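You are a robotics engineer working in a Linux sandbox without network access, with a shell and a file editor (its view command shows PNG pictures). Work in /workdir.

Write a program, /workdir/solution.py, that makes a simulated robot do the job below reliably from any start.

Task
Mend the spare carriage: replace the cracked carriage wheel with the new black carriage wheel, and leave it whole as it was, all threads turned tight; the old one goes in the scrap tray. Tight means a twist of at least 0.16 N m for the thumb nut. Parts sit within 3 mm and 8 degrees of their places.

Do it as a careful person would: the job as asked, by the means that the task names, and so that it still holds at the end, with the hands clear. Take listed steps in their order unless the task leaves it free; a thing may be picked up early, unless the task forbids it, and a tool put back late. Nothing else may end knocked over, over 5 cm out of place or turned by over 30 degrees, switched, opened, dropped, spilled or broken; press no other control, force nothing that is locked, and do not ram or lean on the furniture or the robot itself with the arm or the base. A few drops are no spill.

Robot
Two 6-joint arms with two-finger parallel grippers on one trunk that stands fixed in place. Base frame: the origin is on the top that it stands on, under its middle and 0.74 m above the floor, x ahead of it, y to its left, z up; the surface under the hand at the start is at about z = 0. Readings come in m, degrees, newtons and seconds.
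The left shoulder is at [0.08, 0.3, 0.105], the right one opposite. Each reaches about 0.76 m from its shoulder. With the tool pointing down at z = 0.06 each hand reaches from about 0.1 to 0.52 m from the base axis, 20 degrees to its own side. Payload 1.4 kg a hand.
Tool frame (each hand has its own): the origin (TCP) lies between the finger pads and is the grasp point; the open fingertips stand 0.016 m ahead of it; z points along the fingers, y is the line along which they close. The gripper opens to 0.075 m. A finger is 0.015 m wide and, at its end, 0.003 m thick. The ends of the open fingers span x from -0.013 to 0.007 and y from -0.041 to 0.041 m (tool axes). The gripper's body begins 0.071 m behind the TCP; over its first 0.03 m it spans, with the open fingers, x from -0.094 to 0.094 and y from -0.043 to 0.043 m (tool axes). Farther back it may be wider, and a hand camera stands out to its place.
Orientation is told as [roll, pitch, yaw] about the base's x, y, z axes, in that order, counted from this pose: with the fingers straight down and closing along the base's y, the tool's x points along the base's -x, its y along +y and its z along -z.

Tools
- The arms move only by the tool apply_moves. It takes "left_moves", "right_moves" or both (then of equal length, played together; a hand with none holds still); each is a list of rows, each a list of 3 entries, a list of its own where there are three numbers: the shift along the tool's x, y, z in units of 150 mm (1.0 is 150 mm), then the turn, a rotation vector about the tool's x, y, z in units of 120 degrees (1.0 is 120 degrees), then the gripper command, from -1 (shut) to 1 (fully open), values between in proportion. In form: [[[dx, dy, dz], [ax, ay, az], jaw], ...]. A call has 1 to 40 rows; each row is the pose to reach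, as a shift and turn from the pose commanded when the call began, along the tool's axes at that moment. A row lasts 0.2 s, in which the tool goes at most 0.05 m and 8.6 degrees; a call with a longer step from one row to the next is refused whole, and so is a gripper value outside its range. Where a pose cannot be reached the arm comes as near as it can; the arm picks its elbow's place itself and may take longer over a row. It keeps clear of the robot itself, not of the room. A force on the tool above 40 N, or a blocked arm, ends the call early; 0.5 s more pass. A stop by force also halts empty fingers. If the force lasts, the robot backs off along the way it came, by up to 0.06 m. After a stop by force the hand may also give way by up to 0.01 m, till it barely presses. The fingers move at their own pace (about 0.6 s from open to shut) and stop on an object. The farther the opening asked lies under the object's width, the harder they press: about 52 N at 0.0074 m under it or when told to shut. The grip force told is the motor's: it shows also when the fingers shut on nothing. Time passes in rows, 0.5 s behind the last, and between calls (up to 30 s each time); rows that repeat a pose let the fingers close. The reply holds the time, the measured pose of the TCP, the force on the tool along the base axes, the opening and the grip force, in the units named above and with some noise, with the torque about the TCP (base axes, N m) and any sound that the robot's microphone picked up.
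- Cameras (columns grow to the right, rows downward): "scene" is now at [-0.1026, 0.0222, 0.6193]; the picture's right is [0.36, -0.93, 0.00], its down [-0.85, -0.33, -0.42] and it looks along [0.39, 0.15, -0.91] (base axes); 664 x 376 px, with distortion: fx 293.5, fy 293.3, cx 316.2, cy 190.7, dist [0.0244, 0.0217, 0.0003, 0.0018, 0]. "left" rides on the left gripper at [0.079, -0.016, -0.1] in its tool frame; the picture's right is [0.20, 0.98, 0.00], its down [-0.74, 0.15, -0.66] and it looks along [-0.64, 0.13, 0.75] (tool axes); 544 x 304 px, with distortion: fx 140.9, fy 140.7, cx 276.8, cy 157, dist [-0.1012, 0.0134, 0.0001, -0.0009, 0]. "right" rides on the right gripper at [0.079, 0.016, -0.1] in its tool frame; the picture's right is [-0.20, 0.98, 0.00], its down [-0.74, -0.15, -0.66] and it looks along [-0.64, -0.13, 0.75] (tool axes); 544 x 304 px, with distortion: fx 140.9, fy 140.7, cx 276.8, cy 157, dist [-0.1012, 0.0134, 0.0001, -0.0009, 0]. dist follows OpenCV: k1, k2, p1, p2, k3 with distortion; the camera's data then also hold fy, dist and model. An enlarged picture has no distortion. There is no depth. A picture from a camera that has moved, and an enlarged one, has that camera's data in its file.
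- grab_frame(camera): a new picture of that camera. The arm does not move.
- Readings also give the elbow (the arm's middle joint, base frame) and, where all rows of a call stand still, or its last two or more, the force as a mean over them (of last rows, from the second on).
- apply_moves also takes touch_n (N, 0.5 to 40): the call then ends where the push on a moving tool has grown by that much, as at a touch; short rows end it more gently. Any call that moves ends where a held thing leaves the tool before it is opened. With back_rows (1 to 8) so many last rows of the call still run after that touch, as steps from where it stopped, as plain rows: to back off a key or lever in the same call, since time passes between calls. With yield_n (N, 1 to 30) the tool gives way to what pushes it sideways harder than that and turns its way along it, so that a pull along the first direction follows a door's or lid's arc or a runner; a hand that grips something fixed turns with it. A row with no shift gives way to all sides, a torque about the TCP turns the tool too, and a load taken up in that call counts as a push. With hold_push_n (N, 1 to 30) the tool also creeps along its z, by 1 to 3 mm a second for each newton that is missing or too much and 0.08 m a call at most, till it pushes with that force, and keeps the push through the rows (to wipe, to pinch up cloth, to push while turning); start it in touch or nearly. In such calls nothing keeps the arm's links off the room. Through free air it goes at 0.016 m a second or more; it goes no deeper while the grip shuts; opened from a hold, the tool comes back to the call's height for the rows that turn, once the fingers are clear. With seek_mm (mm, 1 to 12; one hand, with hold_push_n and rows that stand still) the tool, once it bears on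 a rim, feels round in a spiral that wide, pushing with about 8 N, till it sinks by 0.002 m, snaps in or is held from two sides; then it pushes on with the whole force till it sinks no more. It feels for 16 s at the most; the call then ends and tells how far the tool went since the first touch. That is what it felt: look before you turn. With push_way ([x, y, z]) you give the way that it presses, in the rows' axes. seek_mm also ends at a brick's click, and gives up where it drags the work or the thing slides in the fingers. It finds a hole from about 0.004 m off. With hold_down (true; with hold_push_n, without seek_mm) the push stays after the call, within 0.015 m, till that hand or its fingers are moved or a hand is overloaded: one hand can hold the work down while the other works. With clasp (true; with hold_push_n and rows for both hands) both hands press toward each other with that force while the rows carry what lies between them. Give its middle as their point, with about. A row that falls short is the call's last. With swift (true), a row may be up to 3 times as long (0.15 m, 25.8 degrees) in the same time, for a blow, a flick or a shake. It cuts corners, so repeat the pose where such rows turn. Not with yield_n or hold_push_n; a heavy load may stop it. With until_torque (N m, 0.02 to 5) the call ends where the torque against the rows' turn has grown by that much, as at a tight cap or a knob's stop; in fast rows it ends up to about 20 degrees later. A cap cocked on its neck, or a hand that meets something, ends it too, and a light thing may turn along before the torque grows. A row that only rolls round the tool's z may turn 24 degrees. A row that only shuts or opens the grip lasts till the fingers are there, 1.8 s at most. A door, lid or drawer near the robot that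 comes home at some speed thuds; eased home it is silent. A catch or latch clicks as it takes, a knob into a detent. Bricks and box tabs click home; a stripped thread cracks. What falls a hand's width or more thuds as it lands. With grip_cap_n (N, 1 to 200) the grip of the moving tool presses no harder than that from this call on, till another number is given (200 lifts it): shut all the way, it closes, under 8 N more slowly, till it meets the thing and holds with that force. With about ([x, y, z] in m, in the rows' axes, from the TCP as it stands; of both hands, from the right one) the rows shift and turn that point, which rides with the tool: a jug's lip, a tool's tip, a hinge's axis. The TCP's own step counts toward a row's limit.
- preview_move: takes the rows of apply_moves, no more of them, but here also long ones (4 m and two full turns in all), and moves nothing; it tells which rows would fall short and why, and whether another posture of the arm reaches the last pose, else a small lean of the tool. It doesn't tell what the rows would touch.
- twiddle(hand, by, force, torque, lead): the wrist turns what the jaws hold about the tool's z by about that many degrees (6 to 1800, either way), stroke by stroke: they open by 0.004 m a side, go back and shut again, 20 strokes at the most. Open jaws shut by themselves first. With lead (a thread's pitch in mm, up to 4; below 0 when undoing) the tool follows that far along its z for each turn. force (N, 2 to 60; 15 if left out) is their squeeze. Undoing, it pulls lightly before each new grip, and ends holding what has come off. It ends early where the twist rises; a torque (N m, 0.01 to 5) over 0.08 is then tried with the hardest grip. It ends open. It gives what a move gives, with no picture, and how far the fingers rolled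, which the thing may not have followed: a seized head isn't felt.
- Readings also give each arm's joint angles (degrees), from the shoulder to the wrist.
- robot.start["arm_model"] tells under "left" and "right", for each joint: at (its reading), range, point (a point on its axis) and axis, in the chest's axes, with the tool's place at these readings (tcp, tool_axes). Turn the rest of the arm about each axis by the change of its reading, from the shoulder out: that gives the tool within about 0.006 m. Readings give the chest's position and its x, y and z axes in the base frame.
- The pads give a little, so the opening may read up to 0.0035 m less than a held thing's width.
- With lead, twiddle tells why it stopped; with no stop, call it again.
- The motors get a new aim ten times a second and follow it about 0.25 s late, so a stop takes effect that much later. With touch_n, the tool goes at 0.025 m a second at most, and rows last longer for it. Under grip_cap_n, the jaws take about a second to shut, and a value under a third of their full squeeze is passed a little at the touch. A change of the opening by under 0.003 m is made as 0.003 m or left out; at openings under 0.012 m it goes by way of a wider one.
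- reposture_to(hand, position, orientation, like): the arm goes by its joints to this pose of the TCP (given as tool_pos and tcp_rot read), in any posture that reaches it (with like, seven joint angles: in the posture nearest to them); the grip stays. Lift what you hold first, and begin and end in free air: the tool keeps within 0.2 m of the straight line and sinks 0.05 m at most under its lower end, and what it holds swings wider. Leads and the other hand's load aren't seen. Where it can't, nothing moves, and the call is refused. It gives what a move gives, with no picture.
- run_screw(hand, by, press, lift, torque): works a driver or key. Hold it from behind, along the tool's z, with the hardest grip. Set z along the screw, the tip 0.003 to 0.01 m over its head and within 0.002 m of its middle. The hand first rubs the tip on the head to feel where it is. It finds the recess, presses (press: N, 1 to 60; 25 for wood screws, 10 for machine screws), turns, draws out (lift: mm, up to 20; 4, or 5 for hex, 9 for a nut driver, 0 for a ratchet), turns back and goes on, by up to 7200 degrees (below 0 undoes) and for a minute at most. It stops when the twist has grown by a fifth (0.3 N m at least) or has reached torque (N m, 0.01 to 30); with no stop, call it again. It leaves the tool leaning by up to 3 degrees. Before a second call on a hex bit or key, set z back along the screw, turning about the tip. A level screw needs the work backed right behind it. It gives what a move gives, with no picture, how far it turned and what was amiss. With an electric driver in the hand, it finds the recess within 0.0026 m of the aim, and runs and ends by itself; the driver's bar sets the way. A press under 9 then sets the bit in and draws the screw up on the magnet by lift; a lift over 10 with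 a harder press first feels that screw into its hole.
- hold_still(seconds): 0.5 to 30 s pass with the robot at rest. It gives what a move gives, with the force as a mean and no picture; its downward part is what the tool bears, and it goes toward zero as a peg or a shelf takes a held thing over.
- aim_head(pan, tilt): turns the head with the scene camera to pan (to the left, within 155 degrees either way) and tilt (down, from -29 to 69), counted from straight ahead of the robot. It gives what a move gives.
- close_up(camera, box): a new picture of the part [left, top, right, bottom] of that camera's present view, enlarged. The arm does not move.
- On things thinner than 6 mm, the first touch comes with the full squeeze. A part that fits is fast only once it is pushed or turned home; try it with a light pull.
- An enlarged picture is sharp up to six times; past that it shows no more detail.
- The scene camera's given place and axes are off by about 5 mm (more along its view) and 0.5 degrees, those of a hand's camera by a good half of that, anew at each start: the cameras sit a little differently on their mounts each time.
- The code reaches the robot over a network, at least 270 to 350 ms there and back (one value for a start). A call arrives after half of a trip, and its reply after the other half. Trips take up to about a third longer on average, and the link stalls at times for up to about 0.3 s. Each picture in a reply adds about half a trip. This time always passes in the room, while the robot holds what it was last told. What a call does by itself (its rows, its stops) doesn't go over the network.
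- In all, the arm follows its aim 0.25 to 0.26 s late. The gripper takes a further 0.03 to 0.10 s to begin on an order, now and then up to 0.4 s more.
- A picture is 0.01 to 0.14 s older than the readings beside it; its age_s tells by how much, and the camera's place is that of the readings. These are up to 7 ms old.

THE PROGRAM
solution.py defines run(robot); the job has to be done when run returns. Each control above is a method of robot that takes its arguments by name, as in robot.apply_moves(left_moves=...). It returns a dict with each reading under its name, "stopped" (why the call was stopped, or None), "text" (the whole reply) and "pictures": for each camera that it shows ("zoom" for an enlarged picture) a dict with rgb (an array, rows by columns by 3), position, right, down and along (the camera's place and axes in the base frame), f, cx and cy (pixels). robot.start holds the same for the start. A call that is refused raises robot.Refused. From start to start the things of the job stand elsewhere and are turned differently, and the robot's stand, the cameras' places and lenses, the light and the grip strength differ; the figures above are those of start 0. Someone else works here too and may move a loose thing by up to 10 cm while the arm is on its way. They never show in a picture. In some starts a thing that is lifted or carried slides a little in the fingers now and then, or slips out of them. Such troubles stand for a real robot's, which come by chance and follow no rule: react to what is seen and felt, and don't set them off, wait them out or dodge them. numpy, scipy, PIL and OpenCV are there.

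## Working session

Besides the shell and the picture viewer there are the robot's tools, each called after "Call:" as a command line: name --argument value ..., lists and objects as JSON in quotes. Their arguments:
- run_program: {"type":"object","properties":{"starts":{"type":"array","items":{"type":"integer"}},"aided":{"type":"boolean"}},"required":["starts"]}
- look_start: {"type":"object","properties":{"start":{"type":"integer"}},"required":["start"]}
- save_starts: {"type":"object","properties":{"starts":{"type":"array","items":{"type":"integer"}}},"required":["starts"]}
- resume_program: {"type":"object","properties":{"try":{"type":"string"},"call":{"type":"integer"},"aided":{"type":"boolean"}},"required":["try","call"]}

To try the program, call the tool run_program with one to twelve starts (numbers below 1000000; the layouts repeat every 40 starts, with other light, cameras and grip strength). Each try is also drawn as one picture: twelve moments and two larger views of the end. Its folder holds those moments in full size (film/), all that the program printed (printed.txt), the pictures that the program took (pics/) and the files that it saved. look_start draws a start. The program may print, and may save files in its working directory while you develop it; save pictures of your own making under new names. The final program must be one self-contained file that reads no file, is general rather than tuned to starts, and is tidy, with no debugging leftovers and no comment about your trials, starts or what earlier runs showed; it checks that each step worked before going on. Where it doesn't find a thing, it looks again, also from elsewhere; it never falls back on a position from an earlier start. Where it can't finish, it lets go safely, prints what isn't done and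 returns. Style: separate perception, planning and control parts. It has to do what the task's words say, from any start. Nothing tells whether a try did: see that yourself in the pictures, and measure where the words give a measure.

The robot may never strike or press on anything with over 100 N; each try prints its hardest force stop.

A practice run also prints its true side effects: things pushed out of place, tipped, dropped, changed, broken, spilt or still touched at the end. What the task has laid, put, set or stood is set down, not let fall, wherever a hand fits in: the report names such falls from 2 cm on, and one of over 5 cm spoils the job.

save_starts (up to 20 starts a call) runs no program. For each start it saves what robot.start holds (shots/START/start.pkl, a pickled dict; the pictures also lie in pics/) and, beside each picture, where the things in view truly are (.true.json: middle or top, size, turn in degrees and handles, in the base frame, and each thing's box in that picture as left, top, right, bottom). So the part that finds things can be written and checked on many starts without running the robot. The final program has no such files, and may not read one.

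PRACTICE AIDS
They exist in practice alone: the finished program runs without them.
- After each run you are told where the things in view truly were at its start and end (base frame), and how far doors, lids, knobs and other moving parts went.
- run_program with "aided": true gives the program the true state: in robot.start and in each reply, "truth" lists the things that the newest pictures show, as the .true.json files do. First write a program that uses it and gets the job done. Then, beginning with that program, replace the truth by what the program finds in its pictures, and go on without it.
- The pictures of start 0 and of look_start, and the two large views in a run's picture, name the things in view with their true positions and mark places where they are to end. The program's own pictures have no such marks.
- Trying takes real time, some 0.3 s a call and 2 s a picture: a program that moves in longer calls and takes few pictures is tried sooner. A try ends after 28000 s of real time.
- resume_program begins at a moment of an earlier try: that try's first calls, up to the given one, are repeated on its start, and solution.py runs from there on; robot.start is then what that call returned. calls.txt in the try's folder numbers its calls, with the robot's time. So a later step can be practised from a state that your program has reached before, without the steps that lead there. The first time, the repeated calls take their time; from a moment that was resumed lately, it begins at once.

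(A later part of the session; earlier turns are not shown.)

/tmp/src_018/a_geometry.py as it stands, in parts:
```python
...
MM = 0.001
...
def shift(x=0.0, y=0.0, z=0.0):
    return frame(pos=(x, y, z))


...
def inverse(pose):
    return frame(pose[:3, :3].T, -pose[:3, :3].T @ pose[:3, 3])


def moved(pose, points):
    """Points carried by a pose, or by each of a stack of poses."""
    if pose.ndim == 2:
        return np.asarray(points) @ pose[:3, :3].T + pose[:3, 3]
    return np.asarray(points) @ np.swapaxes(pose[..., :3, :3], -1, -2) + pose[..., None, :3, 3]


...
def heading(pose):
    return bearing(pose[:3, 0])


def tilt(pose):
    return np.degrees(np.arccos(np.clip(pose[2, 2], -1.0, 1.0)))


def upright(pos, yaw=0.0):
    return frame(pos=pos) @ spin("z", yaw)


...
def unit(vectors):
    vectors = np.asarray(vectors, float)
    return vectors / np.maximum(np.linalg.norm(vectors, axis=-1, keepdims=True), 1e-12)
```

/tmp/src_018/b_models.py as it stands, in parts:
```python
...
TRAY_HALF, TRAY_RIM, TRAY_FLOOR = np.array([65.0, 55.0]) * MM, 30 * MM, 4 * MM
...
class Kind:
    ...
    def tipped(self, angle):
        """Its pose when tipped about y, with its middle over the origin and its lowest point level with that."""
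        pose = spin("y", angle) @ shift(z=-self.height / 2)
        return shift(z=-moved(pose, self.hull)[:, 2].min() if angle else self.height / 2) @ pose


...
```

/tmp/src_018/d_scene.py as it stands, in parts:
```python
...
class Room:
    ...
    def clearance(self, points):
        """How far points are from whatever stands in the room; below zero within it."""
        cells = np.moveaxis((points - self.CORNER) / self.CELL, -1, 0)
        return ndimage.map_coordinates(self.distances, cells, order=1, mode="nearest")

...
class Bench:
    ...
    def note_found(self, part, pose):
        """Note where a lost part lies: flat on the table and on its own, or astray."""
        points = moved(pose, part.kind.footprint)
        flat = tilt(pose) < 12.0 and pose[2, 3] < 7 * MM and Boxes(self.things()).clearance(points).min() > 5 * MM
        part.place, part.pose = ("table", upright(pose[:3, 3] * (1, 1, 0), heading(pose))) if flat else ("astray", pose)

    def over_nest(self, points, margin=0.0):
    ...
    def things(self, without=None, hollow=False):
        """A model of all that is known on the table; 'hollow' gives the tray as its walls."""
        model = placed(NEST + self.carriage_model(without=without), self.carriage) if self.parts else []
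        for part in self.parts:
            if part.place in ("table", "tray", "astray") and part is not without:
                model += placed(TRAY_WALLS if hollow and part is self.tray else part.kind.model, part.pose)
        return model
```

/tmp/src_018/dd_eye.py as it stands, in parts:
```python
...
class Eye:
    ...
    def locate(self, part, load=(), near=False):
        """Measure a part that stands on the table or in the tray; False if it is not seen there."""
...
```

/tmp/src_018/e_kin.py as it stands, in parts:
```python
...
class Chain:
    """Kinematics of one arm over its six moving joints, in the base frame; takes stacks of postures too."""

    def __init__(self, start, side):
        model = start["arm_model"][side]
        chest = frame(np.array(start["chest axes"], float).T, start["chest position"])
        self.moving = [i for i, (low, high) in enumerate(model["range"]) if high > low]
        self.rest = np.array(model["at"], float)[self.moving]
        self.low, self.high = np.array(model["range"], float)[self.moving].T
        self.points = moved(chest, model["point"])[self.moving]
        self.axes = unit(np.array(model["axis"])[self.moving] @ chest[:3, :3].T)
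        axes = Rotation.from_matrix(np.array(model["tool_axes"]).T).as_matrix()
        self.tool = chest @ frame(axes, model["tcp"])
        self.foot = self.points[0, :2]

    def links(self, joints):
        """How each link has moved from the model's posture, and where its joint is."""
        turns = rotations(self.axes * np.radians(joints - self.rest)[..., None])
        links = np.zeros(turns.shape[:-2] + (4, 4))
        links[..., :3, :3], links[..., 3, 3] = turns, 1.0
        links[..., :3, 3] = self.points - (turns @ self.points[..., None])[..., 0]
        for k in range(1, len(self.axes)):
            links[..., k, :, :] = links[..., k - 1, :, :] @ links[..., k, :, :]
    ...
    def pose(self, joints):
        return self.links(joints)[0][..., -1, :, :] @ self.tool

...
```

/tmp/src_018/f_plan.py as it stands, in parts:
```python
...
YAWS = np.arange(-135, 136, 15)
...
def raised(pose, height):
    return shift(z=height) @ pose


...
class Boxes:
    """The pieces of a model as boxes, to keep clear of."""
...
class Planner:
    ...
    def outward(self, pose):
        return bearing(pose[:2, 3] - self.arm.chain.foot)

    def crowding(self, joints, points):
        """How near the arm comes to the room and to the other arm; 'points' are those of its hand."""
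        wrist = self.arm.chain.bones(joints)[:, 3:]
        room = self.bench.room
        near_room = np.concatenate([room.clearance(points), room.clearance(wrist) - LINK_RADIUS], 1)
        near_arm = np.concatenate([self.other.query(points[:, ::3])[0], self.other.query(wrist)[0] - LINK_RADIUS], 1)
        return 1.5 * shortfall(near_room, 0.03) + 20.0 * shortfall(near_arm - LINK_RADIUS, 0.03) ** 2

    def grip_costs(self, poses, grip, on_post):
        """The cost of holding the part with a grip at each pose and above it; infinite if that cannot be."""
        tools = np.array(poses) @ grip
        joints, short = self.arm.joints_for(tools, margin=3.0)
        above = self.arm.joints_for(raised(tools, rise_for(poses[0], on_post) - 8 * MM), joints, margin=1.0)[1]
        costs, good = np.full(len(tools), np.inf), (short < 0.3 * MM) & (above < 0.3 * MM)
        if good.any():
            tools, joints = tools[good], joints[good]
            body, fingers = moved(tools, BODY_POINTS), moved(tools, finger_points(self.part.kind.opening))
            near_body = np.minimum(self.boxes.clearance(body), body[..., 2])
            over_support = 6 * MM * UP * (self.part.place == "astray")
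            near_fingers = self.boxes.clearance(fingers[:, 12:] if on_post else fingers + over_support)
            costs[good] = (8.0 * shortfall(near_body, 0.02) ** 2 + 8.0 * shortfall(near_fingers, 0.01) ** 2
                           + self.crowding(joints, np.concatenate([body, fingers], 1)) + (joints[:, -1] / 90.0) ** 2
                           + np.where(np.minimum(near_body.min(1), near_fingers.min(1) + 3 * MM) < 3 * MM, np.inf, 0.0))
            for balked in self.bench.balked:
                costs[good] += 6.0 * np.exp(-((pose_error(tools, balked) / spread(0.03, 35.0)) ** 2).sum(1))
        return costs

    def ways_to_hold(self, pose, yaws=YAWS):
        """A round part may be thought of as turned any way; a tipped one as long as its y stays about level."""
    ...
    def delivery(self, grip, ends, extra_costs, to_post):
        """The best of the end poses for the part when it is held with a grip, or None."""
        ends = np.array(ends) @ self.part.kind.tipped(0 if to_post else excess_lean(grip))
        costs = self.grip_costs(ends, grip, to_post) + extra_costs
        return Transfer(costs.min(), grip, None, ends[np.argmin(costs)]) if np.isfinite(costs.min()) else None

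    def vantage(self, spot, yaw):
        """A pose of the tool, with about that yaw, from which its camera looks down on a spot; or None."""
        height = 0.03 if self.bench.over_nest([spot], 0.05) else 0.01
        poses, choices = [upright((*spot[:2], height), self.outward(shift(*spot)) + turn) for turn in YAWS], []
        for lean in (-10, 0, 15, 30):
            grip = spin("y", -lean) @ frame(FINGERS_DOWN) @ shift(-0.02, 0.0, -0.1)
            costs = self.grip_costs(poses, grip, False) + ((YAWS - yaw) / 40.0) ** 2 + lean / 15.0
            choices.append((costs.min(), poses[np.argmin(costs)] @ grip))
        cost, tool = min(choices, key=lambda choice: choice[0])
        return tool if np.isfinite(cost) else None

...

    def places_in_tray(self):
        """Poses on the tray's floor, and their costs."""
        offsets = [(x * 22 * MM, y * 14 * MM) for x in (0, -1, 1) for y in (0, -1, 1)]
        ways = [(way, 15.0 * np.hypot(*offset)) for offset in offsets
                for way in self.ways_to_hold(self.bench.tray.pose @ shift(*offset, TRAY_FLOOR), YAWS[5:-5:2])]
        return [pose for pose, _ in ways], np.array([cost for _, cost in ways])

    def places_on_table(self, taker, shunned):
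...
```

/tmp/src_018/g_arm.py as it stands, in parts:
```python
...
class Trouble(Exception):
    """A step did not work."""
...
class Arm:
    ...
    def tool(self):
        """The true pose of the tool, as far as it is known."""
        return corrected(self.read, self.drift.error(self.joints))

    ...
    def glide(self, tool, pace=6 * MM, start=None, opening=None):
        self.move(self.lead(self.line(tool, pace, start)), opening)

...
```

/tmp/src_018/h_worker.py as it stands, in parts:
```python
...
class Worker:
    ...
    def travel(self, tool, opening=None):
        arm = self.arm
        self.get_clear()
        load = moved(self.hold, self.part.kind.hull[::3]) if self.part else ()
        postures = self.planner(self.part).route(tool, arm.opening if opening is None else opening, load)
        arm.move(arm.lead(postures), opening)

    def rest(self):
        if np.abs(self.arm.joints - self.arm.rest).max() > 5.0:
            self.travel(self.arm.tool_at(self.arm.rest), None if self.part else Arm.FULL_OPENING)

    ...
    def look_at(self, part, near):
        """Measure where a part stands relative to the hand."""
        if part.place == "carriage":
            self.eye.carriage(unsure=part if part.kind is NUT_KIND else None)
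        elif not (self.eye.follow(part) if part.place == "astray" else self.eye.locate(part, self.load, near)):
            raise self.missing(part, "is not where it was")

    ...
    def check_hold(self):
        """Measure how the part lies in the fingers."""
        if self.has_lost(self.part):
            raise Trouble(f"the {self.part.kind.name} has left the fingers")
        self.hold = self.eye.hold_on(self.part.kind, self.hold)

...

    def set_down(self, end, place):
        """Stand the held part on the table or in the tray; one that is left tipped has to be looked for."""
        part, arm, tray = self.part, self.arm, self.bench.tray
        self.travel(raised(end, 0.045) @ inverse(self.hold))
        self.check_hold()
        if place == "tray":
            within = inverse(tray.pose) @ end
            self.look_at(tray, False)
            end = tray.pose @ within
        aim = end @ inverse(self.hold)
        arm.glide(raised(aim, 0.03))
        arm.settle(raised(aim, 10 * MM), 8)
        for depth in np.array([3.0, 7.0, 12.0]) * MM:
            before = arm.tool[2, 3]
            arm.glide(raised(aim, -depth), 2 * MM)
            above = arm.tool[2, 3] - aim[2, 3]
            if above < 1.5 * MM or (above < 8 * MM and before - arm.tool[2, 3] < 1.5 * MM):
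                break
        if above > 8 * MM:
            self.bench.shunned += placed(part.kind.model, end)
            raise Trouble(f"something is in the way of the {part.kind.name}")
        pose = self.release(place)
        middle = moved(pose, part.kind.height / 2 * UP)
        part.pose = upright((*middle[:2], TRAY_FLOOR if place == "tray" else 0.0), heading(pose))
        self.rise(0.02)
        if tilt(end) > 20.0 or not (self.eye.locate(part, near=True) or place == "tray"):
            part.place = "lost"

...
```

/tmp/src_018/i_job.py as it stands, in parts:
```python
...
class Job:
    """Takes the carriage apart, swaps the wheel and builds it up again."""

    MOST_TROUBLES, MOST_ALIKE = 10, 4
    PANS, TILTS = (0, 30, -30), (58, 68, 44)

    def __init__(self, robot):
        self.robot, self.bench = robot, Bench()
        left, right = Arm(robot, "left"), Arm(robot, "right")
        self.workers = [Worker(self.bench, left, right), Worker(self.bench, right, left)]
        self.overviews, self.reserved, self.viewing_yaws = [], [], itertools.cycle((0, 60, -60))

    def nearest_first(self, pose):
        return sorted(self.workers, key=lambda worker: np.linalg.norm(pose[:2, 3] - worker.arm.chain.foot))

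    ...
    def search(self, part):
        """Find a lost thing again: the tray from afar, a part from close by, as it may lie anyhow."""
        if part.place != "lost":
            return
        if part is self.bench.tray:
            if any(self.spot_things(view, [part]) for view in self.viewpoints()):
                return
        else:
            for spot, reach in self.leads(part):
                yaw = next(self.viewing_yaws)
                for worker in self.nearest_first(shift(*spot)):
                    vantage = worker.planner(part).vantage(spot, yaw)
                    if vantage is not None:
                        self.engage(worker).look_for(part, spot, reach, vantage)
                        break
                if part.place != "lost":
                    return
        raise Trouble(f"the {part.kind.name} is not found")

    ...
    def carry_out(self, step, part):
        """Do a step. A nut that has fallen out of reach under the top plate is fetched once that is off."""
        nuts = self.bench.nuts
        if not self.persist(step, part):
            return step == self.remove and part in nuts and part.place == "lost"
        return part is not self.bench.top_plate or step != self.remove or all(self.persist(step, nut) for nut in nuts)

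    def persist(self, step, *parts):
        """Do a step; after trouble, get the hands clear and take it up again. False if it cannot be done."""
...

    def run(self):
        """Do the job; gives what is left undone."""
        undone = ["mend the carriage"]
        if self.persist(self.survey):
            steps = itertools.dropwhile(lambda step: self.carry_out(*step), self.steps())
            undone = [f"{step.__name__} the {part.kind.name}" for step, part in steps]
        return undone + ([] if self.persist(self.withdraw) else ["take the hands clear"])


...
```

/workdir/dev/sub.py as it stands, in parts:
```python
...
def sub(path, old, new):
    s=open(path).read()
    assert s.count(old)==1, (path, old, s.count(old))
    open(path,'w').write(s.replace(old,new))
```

View /tmp/m.png

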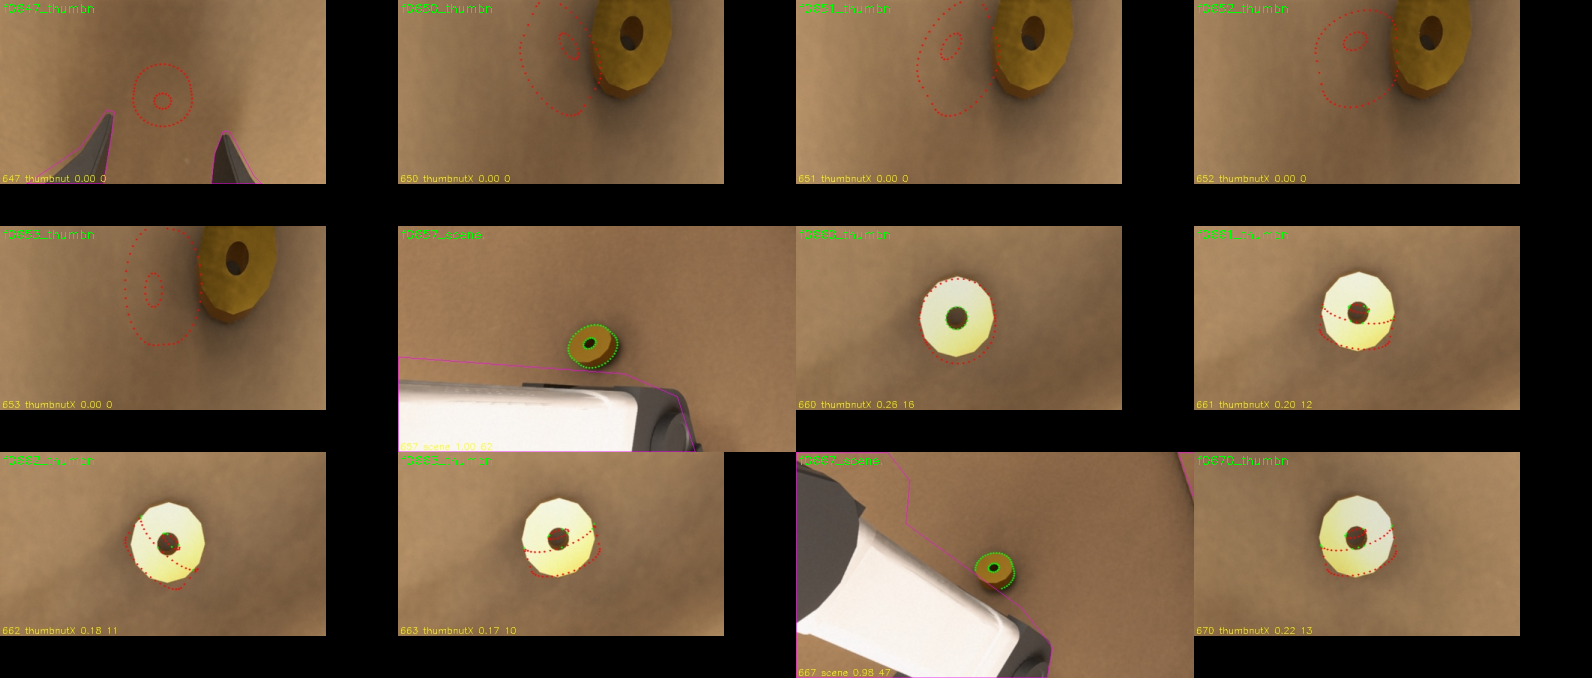

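```bash
cd /workdir; grep -E "^ *(24[4-9]|25[0-9]|26[0-9]|27[0-5]) " runs/018_start63/log.txt | cut -c1-210 | grep -v "> rest" ; grep -E "^(24[5-9]|25[0-9]|26[0-9]|27[0-5]) " runs/018_start63/sends.txt | awk '{printf "%s %s %s | cmd",$1,$3,$5; for(i=18;i<=23;i++) printf " %s",$i; printf " | got"; for(i=36;i<=41;i++) printf " %s",$i; print ""}'; sed -n 205,222p src/b_models.py
```

```text
 244  506.9    > set_down left [249.9 431.2 1.3 h94 t10.0] table
 244  506.9      > travel left [249.4 437.4 64.7 h-86 t39.8]
 246  514.4      fit thumbnut 0.86 37 d [1.1 0.1 1.6] [-0.4 -4.1  0. ] sd [0.2 0.2 0.5] [0.8 0.9 0. ]
 246  514.4      hold [9.3 -0.2 14.8 h-179 t53.9] part [-242.4 151.4 45.8 h140 t14.7] o 27.0 F [-2.6, -2.6, -0.4]
 248  519.8      settled [-1.   1.9  1.3] [ 0.9 -0.2 -0.3] sag [ 0.   0.  -0.2  0.1 -0.2  0. ]
 251  528.1  !! TROUBLE something is in the way of the thumb nut
 251  528.1  > recover left
 252  529.1    > rise left 0.02984 0.003
 253  531.9      !! TEXT left hand out of reach, approached as far as the arm can: row 10 (row 10: joint 4 at its end (1 is at the shoulder); short by 0.004 m and 0.0 degrees)
 253  531.9  > recover right
 253  531.9  > remove  thumb nut(hand 7.5)
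 253  531.9    > set_down left [-91.7 130.3 1.8 h169 t14.0] table
 253  531.9      > travel left [-96.9 131.6 63.4 h-11 t39.9]
 258  552.7      fit thumbnut 0.88 37 d [ 0.3 -0.   0.3] [-0.4 -0.7 -0. ] sd [0.2 0.2 0.5] [0.8 0.9 0. ]
 258  552.7      hold [9.1 -0.1 14.3 h-179 t54.6] part [-271.8 -307.8 43.9 h-146 t15.7] o 27.0 F [1.7, 1.6, -0.2]
 260  558.2      settled [-1.4  1.8  2.7] [0.3 0.5 0.3] sag [-0.   0.2 -0.1 -0.1  0.1 -0. ]
 263  566.7  !! TROUBLE something is in the way of the thumb nut
 263  566.7  > recover left
 264  567.7    > rise left 0.02956 0.003
 265  570.5  > recover right
 265  570.5  > remove  thumb nut(hand 7.5)
 265  570.5    > set_down left [171.8 530.1 1.9 h4 t15.0] table
 265  570.5      > travel left [176.9 530.5 63.1 h-175 t39.6]
 266  580.3        !! TEXT left hand out of reach, approached as far as the arm can: row 40 (row 40: joint 4 at its end (1 is at the shoulder); short by 0.009 m and 3.0 degrees)
 266  580.3  !! TROUBLE a pose is out of reach
 266  580.3  > recover left
 267  581.4  > recover right
 267  581.4  > remove  thumb nut(hand 7.5)
 267  581.4    > set_down left [171.8 530.1 1.9 h4 t15.0] table
 267  581.4      > travel left [176.9 530.5 63.1 h-175 t39.6]
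 270  585.1      fit thumbnut 0.98 42 d [-0.  -0.  -0.5] [-0.5 -0.6 -0. ] sd [0.2 0.2 0.5] [0.8 0.9 0. ]
 270  585.1      hold [9.3 -0.1 14.7 h-179 t55.1] part [-365.3 165.3 42.0 h49 t17.2] o 27.0 F [-3.3, -3.6, -0.8]
 272  590.3      settled [ 0.4  0.2 -5.5] [ 0.3 -0.7 -0. ] sag [-0.   0.2 -0.3  0.1  0.1  0.1]
 275  594.2      released [172.2 530.4 5.9 h4 t15.4] tool [177.3 534.0 23.9 h-174 t39.9] F [2.1, 3.3, 6.1] T 0.28 o 46.7
 275  594.2      > rise left 0.02
245 travel 32 | cmd -55.678 30.136 100.123 85.917 65.3 30.299 | got -56.225 29.387 100.911 85.884 64.769 30.87
247 glide 3 | cmd -57.077 35.242 99.719 86.943 62.638 28.394 | got -56.731 33.971 100.207 86.057 63.905 28.97
248 settle 13 | cmd -56.697 36.781 101.88 82.482 63.238 29.094 | got -56.834 36.179 101.821 82.394 63.745 28.961
249 glide 8 | cmd -56.317 39.182 103.367 79.382 62.638 29.794 | got -56.551 36.265 101.858 82.235 63.672 29.238
250 glide 9 | cmd -57.077 39.701 103.56 78.669 62.638 28.648 | got -56.905 36.295 101.891 82.236 63.571 29.17
251 glide 12 | cmd -56.316 40.362 103.782 77.786 62.638 28.395 | got -56.629 36.346 101.887 82.198 63.586 29.15
253 glide 10 | cmd -56.252 32.247 98.838 88.555 63.01 28.482 | got -56.434 33.845 99.887 86.424 63.573 28.932
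257 travel 49 | cmd 152.919 26.776 105.605 83.799 111.216 -30.175 | got 153.572 26.198 106.194 83.703 111.229 -30.658
259 glide 3 | cmd 153.014 28.982 108.295 81.089 112.669 -29.853 | got 153.559 28.046 107.534 81.559 111.347 -30.228
260 settle 13 | cmd 153.395 30.636 109.138 77.862 112.069 -30.553 | got 153.559 30.138 108.785 78.462 111.406 -30.493
261 glide 8 | cmd 153.015 33.041 110.748 74.576 112.669 -31.027 | got 153.524 30.442 108.8 78.249 111.452 -30.547
262 glide 10 | cmd 153.015 33.578 110.982 73.805 112.669 -31.076 | got 153.55 30.442 108.869 78.133 111.522 -30.544
263 glide 12 | cmd 153.015 34.264 111.255 72.846 112.668 -31.142 | got 153.585 30.471 108.918 78.011 111.588 -30.535
265 glide 10 | cmd 153.204 26.36 105.639 84.671 112.17 -31.139 | got 153.529 27.986 106.192 83.343 111.622 -30.672
269 travel 6 | cmd -42.667 33.792 93.864 88.75 111.116 -30.53 | got -42.309 32.876 95.213 86.53 111.591 -31.391
271 glide 2 | cmd -42.697 36.505 94.125 87.397 112.402 -29.844 | got -42.347 35.643 95.179 86.522 111.658 -30.432
272 settle 13 | cmd -42.317 37.748 96.543 82.952 111.801 -30.544 | got -42.343 37.792 97.316 81.348 111.671 -30.73
273 glide 4 | cmd -42.1 40.008 98.195 79.862 112.401 -29.843 | got -42.346 37.982 97.448 81.203 111.964 -30.5
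274 glide 1 | cmd -42.122 38.739 98.227 80.447 112.564 -29.807 | got -42.185 37.897 97.48 81.221 112.013 -30.467
                (at(3.5, 0, 15.6), at(-4.5, 0, 15.6)), (at(-7, 0, 13.6), at(-15, 0, 6))]
        return Piece(edges=[line(*(run if side < 0 else run[::-1]), "any", 1 * MM) for run in runs])
    return model_of(tip(1), tip(-1))


def make_box(x0, x1, y, z0, z1):
    return Slab(rectangle(x0, x1, -y, y), z0, z1)


HAND_BODY = [make_box(-0.094, 0.012, 0.05, -0.13, -0.071), make_box(0.012, 0.094, 0.03, -0.115, -0.071),
             make_box(-0.07, 0.012, 0.06, -0.071, -0.03), make_box(-0.04, 0.01, 0.048, -0.03, FINGERTIP)]
TRUNK = [(Drum(0.055, 0.0, 0.05), np.eye(4)), (Drum(0.03, 0.05, 0.45), spin("y", -11))] + [
    entry for y in (-0.3, 0.3) for entry in ((make_box(-0.045, 0.045, 0.105, 0.0, 0.015), shift(0.06, y)),
                                             (Drum(0.055, 0.0, 0.12), shift(0.08, y)))]
NEST = model_of(make_box(-NEST_HALF[0], NEST_HALF[0], NEST_HALF[1], 0.0, 8 * MM))
TRAY_WALLS = [(make_box(half - 7 * MM, half, other, 0.0, TRAY_RIM), spin("z", turn))
              for (half, other), turns in ((TRAY_HALF, (0, 180)), (TRAY_HALF[::-1], (90, 270))) for turn in turns]
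BASE = make_base()
```

```bash
cd /workdir; for d in runs/01[2-8]_*; do echo -n "$d: "; grep -A14 "set_down.*tray" $d/log.txt | grep -A4 released | grep "fit cracked" | awk '{printf "%s/%s ",$5,$6}'; echo; done; sed -n '/^class Overview/,/^class Room/p' src/d_scene.py; sed -n 136,196p src/b_models.py; sed -n 276,290p src/b_models.py
```

```text
runs/012_start3: 
runs/013_start3: 0.99/91 
runs/014_start40: 0.97/89 
runs/014_start42: 1.00/92 
runs/014_start44: 
runs/014_start47: 0.82/67 
runs/015_start62: 
runs/015_start70: 
runs/015_start84: 0.29/27 
runs/015_start87: 0.79/66 
runs/016_start102: 0.98/82 
runs/016_start110: 0.74/59 
runs/016_start124: 
runs/016_start43: 0.96/79 
runs/017_start1: 
runs/017_start11: 
runs/017_start12: 0.93/86 
runs/017_start14: 
runs/018_start41: 0.91/84 
runs/018_start53: 0.98/90 
runs/018_start59: 0.82/73 
runs/018_start63: 0.99/91 
runs/018_start64: 0.97/89 
runs/018_start67: 0.99/91 
runs/018_start71: 
runs/018_start82: 0.98/90 
class Overview:
    """A picture of the table. 'body' is a model of the robot; 'seeds' are points that mostly show bare table."""

    BEFORE_THE_TRUNK = np.array([(x, y, 0.0) for x in np.arange(0.09, 0.26, 0.01) for y in np.arange(-0.18, 0.181, 0.01)])

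    def __init__(self, picture, camera, body, seeds=BEFORE_THE_TRUNK):
        self.picture, self.to_camera = picture, inverse(camera)
        self.body = placed(body, self.to_camera)
        self.hidden = picture.outline(self.body) > 0
        logs = picture.logs(cv2.GaussianBlur(picture.rgb, (0, 0), 0.8))
        steep = np.hypot(*np.gradient(logs, axis=(0, 1))).max(-1)
        seeds, shown = self.pixels(seeds)
        seeds = tuple(index[shown | ~shown.any()] for index in seeds)
        table = np.median(logs[seeds], 0)
        self.tint = logs - table
        warmth = (self.tint @ (1, 0, -1)) / max(table[0] - table[2], 0.2)
        plain = (np.abs(warmth) < 0.5) & (np.abs(self.tint @ (1, -2, 1)) < 0.13) & ~self.hidden
        plain &= steep < max(0.03, 4.0 * np.median(steep[seeds]))
        self.plain = cv2.morphologyEx(plain.astype(np.uint8), cv2.MORPH_OPEN, np.ones((5, 5), np.uint8)) > 0
        labels = cv2.connectedComponents(self.plain.astype(np.uint8), connectivity=4)[1]
        self.table = self.plain & np.isin(labels, np.flatnonzero(np.bincount(labels[seeds]) > 15))

    def pixels(self, points):
        """Row and column of points, and whether the picture shows them."""
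        points = moved(self.to_camera, points)
        pixels = self.picture.project(points)
        u, v = np.clip(pixels, 0, (self.picture.width - 1, self.picture.height - 1)).round().astype(int).T
        return (v, u), self.picture.inside(pixels) & (points[:, 2] > 0.05) & ~self.hidden[v, u]

    def outline(self, model, margin=0):
        mask = self.picture.outline(placed(model, self.to_camera))
        return cv2.dilate(mask, np.ones((2 * margin + 1,) * 2, np.uint8)) > 0

    def spots(self, kind, known, most=5):
        """Places on the table where a thing of this kind may stand, the likeliest first."""
        weights, step, size, height = kind.look
        cell, corner, cells = 3 * MM, np.array([0.0, -0.75, height]), (275, 500)
        points = corner + cell * np.c_[np.indices(cells).reshape(2, -1).T, np.zeros(np.prod(cells))]
        pixels, shown = self.pixels(points)
        strange = shown & ~(self.plain | self.outline(known + TRUNK, 1))[pixels]
        strength = np.clip((self.tint @ weights - step[0]) / (step[1] - step[0]), 0, 1)[pixels] * strange
        clutter = np.where(shown, strange, 0.5)

        def mean_between(values, inner, outer):
            steps = np.arange(-int(outer / cell), int(outer / cell) + 1) * cell
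            radii = np.hypot(*np.meshgrid(steps, steps))
            ring = ((radii >= inner) & (radii <= outer)).astype(np.float32)
            return cv2.filter2D(values.reshape(cells).astype(np.float32), -1, ring / ring.sum())

        score = mean_between(strength, 0, size) * (1.05 - mean_between(clutter, 1.5 * size + 0.012, 2 * size + 0.03)) ** 2
        score = cv2.GaussianBlur(score, (0, 0), 0.3 * size / cell)
        peaks = np.flatnonzero((score == ndimage.maximum_filter(score, int(3 * size / cell))) & (score > 0.02))
        return list(points[peaks[np.argsort(-score.ravel()[peaks])][:most]] * (1, 1, 0))

    def examine(self, robot, kind, spot, known):
        """Enlarge a spot and fit the kind's model there; gives the fit and the pose on the table."""
        guess = self.to_camera @ upright(spot)
        around = circle_points(kind.radius * 1.25, kind.height / 2, np.linspace(0, 2 * np.pi, 12))
        picture = close_up(robot, "scene", self.picture, moved(guess, around), least=self.picture.width / 6)
        reach = int(min(max(0.017, 0.4 * kind.radius) * picture.focal / guess[2, 3], 75))
        doubt = spread((0.03, 0.03, 0.006), (0.7, 0.7, 0.01 if kind.round else 8.0))
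        fit = Fit(picture, kind.model, guess, doubt, self.body + placed(known, self.to_camera)).solve(reach, kind.turns)
        pose, eye = picture.pose @ fit.pose, picture.pose[:3, 3]
        return fit, upright(on_level(eye, pose[:3, 3] - eye, 0.0), heading(pose))

    def find(self, robot, kind, known, near=None):
        """The fit and pose of a thing of this kind that is not among the known things, or None; 'near' is a pose."""
        spots = self.spots(kind, known)
        if near is not None:
            spots.sort(key=lambda spot: np.linalg.norm(spot[:2] - near[:2, 3]) > 0.16)
        for spot in spots:
            fit, pose = self.examine(robot, kind, spot, known)
            if fit.share > 0.65 and fit.count >= 0.45 * len(fit.samples(fit.pose, with_hidden=True)):
                return fit, pose
        return None


def palest_post(fit):
    """The post whose wheel is the palest in a fit of the whole carriage: the cracked wheel is not black."""
    picture, shades = fit.picture, []
    canvas = picture.paint(np.zeros_like(fit.covered), placed(fit.model, fit.pose), itertools.count(1))
    for post in POSTS:
        tyre = next(k for k, (_, at) in enumerate(fit.model, 1) if np.allclose(at[:3, 3], (*post, WHEEL_SEAT)))
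        shown = cv2.erode((canvas == tyre).astype(np.uint8), np.ones((3, 3), np.uint8)) > 0
        shades.append(np.median(picture.rgb[shown].mean(1)) if shown.sum() > 10 else 0.0)
    return int(np.argmax(shades))


class Room:


def height_round(model, post):
    """How high a model reaches round a post; 0 if it does not reach there."""
    hulls = [moved(at, piece.hull) for piece, at in model]
    return max([0.0] + [hull[:, 2].max() for hull in hulls if ((hull.min(0)[:2] < post) & (post < hull.max(0)[:2])).all()])


def make_base():
    top = 8.4 * MM
    holes = [circle(2.45 * MM, top, "dark", (x * MM, y * MM), 10) for x in (-5.1, -25.1, -45.1) for y in (-50, 50)]
    return model_of(Slab(rectangle(-61.7, 61.7, -74.7, 74.7) * MM, top, top, "steel", edges=holes))


def make_wheel(tyre):
    rings = [circle(9.45 * MM, WHEEL_HEIGHT, "red", count=28), circle(6.5 * MM, WHEEL_HEIGHT, "not red", count=20)]
    return model_of(Drum(18.5 * MM, 3 * MM, 9 * MM, tyre, bevel=3 * MM), Drum(13 * MM, 11 * MM, WHEEL_HEIGHT, edges=rings))


def make_nut():
    bottom, top = ([circle(4.2 * MM, z, "any", count=16)] for z in (0.0, NUT_HEIGHT))
    return model_of(Drum(7.5 * MM, 0.0, 3.8 * MM, "any", count=24, under=bottom),
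                    Drum(14.65 * MM, 3.8 * MM, NUT_HEIGHT, "brass", top, glare=0.45))


def make_top_plate():
    def sides(*rows):
        return [(np.array(row[:2]) * MM, np.array(row[2:]) * MM) for row in rows]

    def holes(posts):
        return [circle(4.6 * MM, TOP_PLATE_THICKNESS, "any", post, 12) for post in posts]

    stem = Slab(rectangle(-55, 21, -15, 15) * MM, 0.0, TOP_PLATE_THICKNESS, "blue", edges=holes(POSTS[:1]),
                sides=sides((-51, -15, 17, -15), (17, 15, -51, 15), (-55, 11, -55, -11)), spacing=3 * MM)
    bar = Slab(rectangle(21, 51, -67, 67) * MM, 0.0, TOP_PLATE_THICKNESS, "blue", edges=holes(POSTS[1:]),
               sides=sides((21, -21, 21, -63), (25, -67, 47, -67), (51, -63, 51, 63), (47, 67, 25, 67),
                           (21, 63, 21, 21)), spacing=3 * MM)
    block = Slab(rectangle(17, 47, -10, 10) * MM, TOP_PLATE_THICKNESS, BLOCK_TOP)
    return model_of(stem, bar, block)


def make_tray():
    (x, y), corner = TRAY_HALF, 10 * MM
    sides = [((corner - x, -y), (x - corner, -y)), ((x, corner - y), (x, y - corner)),
             ((x - corner, y), (corner - x, y)), ((-x, y - corner), (-x, corner - y))]
    return model_of(Slab(rectangle(-x, x, -y, y), 1 * MM, TRAY_RIM, "red", sides=sides))


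def make_post(length):
    return model_of(Drum(4 * MM, 0.0, length))


def make_hand(opening):
    """The hand as its camera sees it, in the tool's frame."""
    tip = [(6.5, 0, 16), (-6, 0, 16), (6.5, 3, 16), (-6, 3, 16), (9, 0, -11), (-27, 0, -11), (6, 8.5, -11), (-27, 8.5, -11)]
    root = [(9, 0, -11), (-27, 0, -11), (6, 8.5, -11), (-27, 8.5, -11),
            (12, 0, -60), (-70, 0, -60), (8, 33, -60), (-70, 33, -60)]
    pieces = [Piece((np.array(points) * MM + (0, opening / 2, 0)) * (1, side, 1))
              for side in (1, -1) for points in (tip, root)]
    body = Piece([(x, y, z) for x in (-0.095, 0.012) for y in (-0.05, 0.05) for z in (-0.062, -0.12)])
    return model_of(*pieces, body)

CARRIAGE_KIND = Kind("carriage", WHOLE_CARRIAGE, (*BLUE, 0.05, 0.05), ALL_ROUND)
TRAY_KIND = Kind("scrap tray", make_tray(), (*RED, 0.06, 0.015), ALL_ROUND[:18])
TOP_PLATE_KIND = Kind("top plate", TOP_PLATE, (*BLUE, 0.05, 0.008), ALL_ROUND, (BLOCK_MIDDLE, 0, 18 * MM), 11 * MM, 20 * MM)
NUT_KIND = Kind("thumb nut", NUT, (*BRASS, 0.016, 0.01), point=(0, 0, 9 * MM), tip=4 * MM, width=30 * MM,
                tilts=(0, 45, 90, 135, 180))
SPACER_KIND = Kind("spacer", SPACER, (*GREY, 0.011, 0.007), point=(0, 0, 7 * MM), tip=2.5 * MM, width=16 * MM,
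                   tilts=(0, 90))
NEW_WHEEL_KIND, CRACKED_WHEEL_KIND = (
    Kind(name, model, (*colour, 0.02, 0.007), point=(0, 0, 6 * MM), tip=1.5 * MM, width=37 * MM, tilts=(0, 30, 60, 90))
    for name, model, colour in (("new wheel", NEW_WHEEL, BLACK), ("cracked wheel", CRACKED_WHEEL, GREY)))
```

```bash
cd /workdir; cat > /tmp/e1.py <<'E'
from sub import sub
K,P,W,J,S='src/e_kin.py','src/f_plan.py','src/h_worker.py','src/i_job.py','src/d_scene.py'
sub(K,'''takes stacks of postures too."""

    def __init__''','''takes stacks of postures too."""

    ELBOW, LEAST_BEND = 2, 20.0

    def __init__''')
sub(K,'''        self.foot = self.points[0, :2]
''','''        self.foot = self.points[0, :2]
        upper, lower = unit(np.diff(self.points[self.ELBOW - 1:self.ELBOW + 2], axis=0))
        self.straight = self.rest[self.ELBOW] - np.degrees(np.arccos(upper @ lower))
        self.low[self.ELBOW] = self.straight + self.LEAST_BEND

    def stretch(self, joints):
        """How near the arm is to its full stretch: 0 with the elbow well bent, 1 at the least bend allowed."""
        return np.maximum(0.0, 1.0 - (joints[..., self.ELBOW] - self.low[self.ELBOW]) / 35.0)
''')
sub(P,'''                           + self.crowding(joints, np.concatenate([body, fingers], 1)) + (joints[:, -1] / 90.0) ** 2
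''','''                           + self.crowding(joints, np.concatenate([body, fingers], 1))
                           + 5.0 * self.arm.chain.stretch(joints) ** 2 + (joints[:, -1] / 90.0) ** 2
''')
sub(P,'''    def vantage(self, spot, yaw):
        """A pose of the tool, with about that yaw, from which its camera looks down on a spot; or None."""''',
'''    def vantage(self, spot, yaw, slant):
        """A pose of the tool, with about that yaw and lean, from which its camera looks down on a spot; or None."""''')
sub(P,'''((YAWS - yaw) / 40.0) ** 2 + lean / 15.0''','''((YAWS - yaw) / 40.0) ** 2 + abs(lean - slant) / 10.0''')
sub(P,'''        for lean in (-10, 0, 15, 30):
            grip = spin''','''        for lean in (-10, 0, 10, 20, 30, 45):
            grip = spin''')
sub(P,'''    def places_in_tray(self):
        """Poses on the tray's floor, and their costs."""
        offsets = [(x * 22 * MM, y * 14 * MM) for x in (0, -1, 1) for y in (0, -1, 1)]
        ways = [(way, 15.0 * np.hypot(*offset)) for offset in offsets
                for way in self.ways_to_hold(self.bench.tray.pose @ shift(*offset, TRAY_FLOOR), YAWS[5:-5:2])]
        return [pose for pose, _ in ways], np.array([cost for _, cost in ways])
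''','''    def places_in_tray(self, yaws=YAWS[5:-5:2]):
        """Poses on the tray's floor, and their costs; tipping the part gives the hand more reach."""
        offsets = [(x * 24 * MM, y * 15 * MM) for x in (0, -1, 1) for y in (0, -1, 1)]
        ways = [(raised(way, 0.4 * MM * tip) @ self.part.kind.tipped(-tip), 15.0 * np.hypot(*offset) + tip / 3.0)
                for offset in offsets for tip in (0, 7, 14)
                for way in self.ways_to_hold(self.bench.tray.pose @ shift(*offset, TRAY_FLOOR), yaws)]
        return [pose for pose, _ in ways], np.array([cost for _, cost in ways])
''')
sub(W,'''    def set_down(self, end, place):
        """Stand the held part on the table or in the tray; one that is left tipped has to be looked for."""
        part, arm, tray = self.part, self.arm, self.bench.tray
        self.travel(raised(end, 0.045) @ inverse(self.hold))
        self.check_hold()
        if place == "tray":
            within = inverse(tray.pose) @ end
            self.look_at(tray, False)
            end = tray.pose @ within
        aim = end @ inverse(self.hold)
''','''    def place_in_tray(self, end):
        """Measure the tray from above it, and choose afresh where the held part goes."""
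        self.look_at(self.bench.tray, False)
        planner = self.planner(self.part)
        way = planner.delivery(inverse(self.hold), *planner.places_in_tray([heading(end) - planner.outward(end)]), False)
        if way is None:
            raise Trouble("the tray is out of reach with this grip")
        self.arm.glide(raised(way.end, 0.04) @ inverse(self.hold))
        return way.end

    def set_down(self, end, place):
        """Stand the held part on the table or in the tray; one that is left tipped has to be looked for."""
        part, arm = self.part, self.arm
        self.travel(raised(end, 0.045) @ inverse(self.hold))
        self.check_hold()
        if place == "tray":
            end = self.place_in_tray(end)
        aim = end @ inverse(self.hold)
        slack = 8 * MM + 12 * MM * np.linalg.norm(aim[:2, 2])
''')
sub(W,'''(above < 8 * MM and before - arm.tool[2, 3] < 1.5 * MM):
                break
        if above > 8 * MM:''','''(above < slack and before - arm.tool[2, 3] < 1.5 * MM):
                break
        if above > slack:''')
sub(W,'''        if tilt(end) > 20.0 or not (self.eye.locate(part, near=True) or place == "tray"):''','''        if tilt(end) > 20.0 or not self.eye.locate(part, near=True):''')
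sub(S,'''        """Note where a lost part lies: flat on the table and on its own, or astray."""
        points = moved(pose, part.kind.footprint)
        flat = tilt(pose) < 12.0 and pose[2, 3] < 7 * MM and Boxes(self.things()).clearance(points).min() > 5 * MM
        part.place, part.pose = ("table", upright(pose[:3, 3] * (1, 1, 0), heading(pose))) if flat else ("astray", pose)
''','''        """Note where a lost part lies: scrapped, flat on the table and on its own, or astray."""
        in_tray = np.abs(moved(inverse(self.tray.pose) @ pose, part.kind.point)) < (*(TRAY_HALF - 10 * MM), TRAY_RIM)
        alone = Boxes(self.things()).clearance(moved(pose, part.kind.footprint)).min() > 5 * MM
        if part is self.cracked_wheel and in_tray.all():
            part.place, part.pose = "tray", pose
        elif alone and tilt(pose) < 12.0 and pose[2, 3] < 7 * MM:
            part.place, part.pose = "table", upright(pose[:3, 3] * (1, 1, 0), heading(pose))
        else:
            part.place, part.pose = "astray", pose
''')
sub(J,'''    PANS, TILTS = (0, 30, -30), (58, 68, 44)
''','''    PANS, TILTS = (0, 30, -30), (58, 68, 44)
    YAWS_AND_SLANTS = ((0, 10), (60, 10), (-60, 20), (0, -10), (60, 20), (-60, 10), (0, 20))
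''')
sub(J,'''self.overviews, self.reserved, self.viewing_yaws = [], [], itertools.cycle((0, 60, -60))''','''self.overviews, self.reserved, self.ways_to_look = [], [], itertools.cycle(self.YAWS_AND_SLANTS)''')
sub(J,'''                yaw = next(self.viewing_yaws)
''','''                way = next(self.ways_to_look)
''')
sub(J,'''.vantage(spot, yaw)''','''.vantage(spot, *way)''')
sub(J,'''        """Do a step. A nut that has fallen out of reach under the top plate is fetched once that is off."""
        nuts = self.bench.nuts
        if not self.persist(step, part):
            return step == self.remove and part in nuts and part.place == "lost"
''','''        """Do a step; False if the job cannot go on.

        It goes on without the cracked wheel, and without a nut that may lie under the top plate until that is off.
        """
        nuts = self.bench.nuts
        if not self.persist(step, part):
            return part.place == "lost" and (step == self.scrap or (step == self.remove and part in nuts))
''')
sub(J,'''    def run(self):
        """Do the job; gives what is left undone."""
        undone = ["mend the carriage"]
        if self.persist(self.survey):
            steps = itertools.dropwhile(lambda step: self.carry_out(*step), self.steps())
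            undone = [f"{step.__name__} the {part.kind.name}" for step, part in steps]
        return undone + ([] if self.persist(self.withdraw) else ["take the hands clear"])
''','''    def shortcomings(self):
        """What is not as it should be in the end."""
        bench = self.bench
        goals = [(bench.cracked_wheel, "tray")] + [(part, "carriage") for step, part in self.steps() if step == self.install]
        return ([f"bring the {part.kind.name} to the {goal}" for part, goal in goals if part.place != goal]
                + ["turn a thumb nut tight" for nut in bench.nuts if not nut.tight])

    def run(self):
        """Do the job; gives what is left undone."""
        undone = ["mend the carriage"]
        if self.persist(self.survey):
            for step, part in self.steps():
                if not self.carry_out(step, part):
                    break
            undone = self.shortcomings()
        return undone + ([] if self.persist(self.withdraw) else ["take the hands clear"])
''')
E
PYTHONPATH=/workdir/dev python3 /tmp/e1.py && dev/build.sh dev/trace.py && cat src/a_geometry.py | sed -n 1,129p | grep -n "def \|^import\|^from"; cat dev/lib.py; cd dev; python3 t6.py 31 19 30 7 11 24 27 1 13
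```

```text
9:import collections
10:import functools
11:import itertools
13:import cv2
14:import numpy as np
15:from scipy import linalg, ndimage, spatial
16:from scipy.spatial.transform import Rotation
28:def frame(rot=None, pos=None):
37:def shift(x=0.0, y=0.0, z=0.0):
41:def spin(axis, degrees):
50:def inverse(pose):
54:def moved(pose, points):
61:def rotations(vectors):
66:def pose_error(target, pose):
73:def corrected(pose, error):
81:def from_twist(twist):
86:def to_twist(pose):
90:def between(a, b, share):
95:def gap(a, b):
101:def wrapped(degrees, period=360.0):
105:def bearing(vector):
109:def heading(pose):
113:def tilt(pose):
117:def upright(pos, yaw=0.0):
121:def turned_like(pose, like):
126:def unit(vectors):
import glob,pickle,json,sys,time
_src=''.join(open(f).read() for f in sorted(glob.glob('/workdir/src/*.py')))
exec(compile(_src,'all','exec'))
from mont import mont
np.set_printoptions(precision=2,suppress=True,linewidth=200)
def read_pose(r,side):
    return frame(Rotation.from_euler('xyz',r[side+'_tcp_rot'],degrees=True).as_matrix()@FINGERS_DOWN,r[side+'_tool_pos'])
def true_carriage(T):
    nuts=np.array([x['centre'] for x in T if x['name']=='thumb nut']); yaw=[x['yaw'] for x in T if x['name']=='top plate'][0]+90
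    c=nuts.mean(0)[:2]-spin('z',yaw)[:2,:2]@POSTS.mean(0)
    return upright([*c,0],yaw)
def draw(fit,pose=None,scale=1,gain=1):
    pose=fit.pose if pose is None else pose
    im=np.clip(fit.picture.rgb[:,:,::-1]*gain,0,255).astype(np.uint8).copy()
    im=cv2.resize(im,None,fx=scale,fy=scale,interpolation=cv2.INTER_CUBIC)
    cs,_=cv2.findContours(cv2.resize(fit.covered,None,fx=scale,fy=scale),cv2.RETR_LIST,cv2.CHAIN_APPROX_SIMPLE); cv2.drawContours(im,cs,-1,(255,0,255),1)
    rows=fit.samples(pose)
    if len(rows):
        px,n=fit.in_picture(rows,pose); off,m=fit.nearest_edges(rows,px,n,2)
        for p,o,k in zip(px,off,m):
            q=((p+0.5)*scale-0.5)*16
            cv2.circle(im,(int(q[0]),int(q[1])),16,(0,255,0) if k>.3 and abs(o)<1.3 else (0,0,255),-1,cv2.LINE_AA,4)
    cv2.putText(im,f'{fit.share:.2f} {fit.count}',(3,im.shape[0]-5),0,0.45,(0,255,255),1)
    return im
31 left 3s S0/180 0:0.5, S5/180 10:0.8, S5/180 0:0.7, 5:1.0, 0:1.0, 40:9.3|--, 20:2.3|--, 0:0.0, 5:0.1, 0:0.0, 10:0.3, 0:0.1
19 left 3s S0/180 5:0.6, S25/120 25:2.5, S10/180 15:1.4, 15:2.2, 5:0.8, 40:6.3|--, 0:0.0|--, 5:0.1, 15:1.2, 5:0.1, 25:1.9, 15:0.7
30 left 3s S0/180 0:0.5, S5/180 10:0.9, S5/180 5:0.9, 5:1.2, 0:0.9, 40:8.5|--, 0:0.0|40:7.5, 0:0.0, 5:0.3, 0:0.0, 10:0.3, 5:0.2
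7 left 3s S0/180 5:0.6, S25/120 25:2.5, S15/180 15:1.4, 15:2.2, 5:0.9, 30:4.2|--, 0:0.0|--, 5:0.1, 15:1.2, 5:0.1, 25:1.9, 15:0.7
11 left 3s S0/180 0:0.5, S10/180 15:1.3, S5/180 10:0.9, 10:1.8, 0:0.7, 30:3.7|--, 0:0.0|30:3.1, 0:0.0, 10:0.3, 0:0.0, 15:0.7, 10:0.3
24 left 3s S0/180 0:0.5, S10/180 5:0.9, S5/180 10:1.1, 10:2.2, 0:0.9, 20:1.3|--, -10:1.9|--, 0:0.0, 10:0.4, 0:0.0, 5:0.2, 10:0.3
27 left 2s S5/180 0:0.5, S5/180 10:1.2, S5/180 0:1.4, --, 0:1.0, 20:1.5|--, 10:1.3|--, 0:0.0, ??, 0:0.0, 0:0.1, 0:0.1
1 right 3s S0/180 0:0.5, S10/180 0:0.8, S10/180 0:1.8, 15:2.3, 0:0.9, 35:4.3|15:0.7, -10:1.0|--, 0:0.0, 15:0.8, 0:0.0, 0:0.2, 0:0.8
13 left 3s S5/180 0:0.5, S5/180 10:1.0, S5/180 5:0.9, 5:1.6, 0:0.8, 25:2.8|--, 0:0.0|--, 0:0.0, 5:0.3, 0:0.0, 10:0.3, 5:0.1
```

```bash
cd /workdir; cp -r src /tmp/src_019; python3 -c "import solution"
```

```text
(no output)
```

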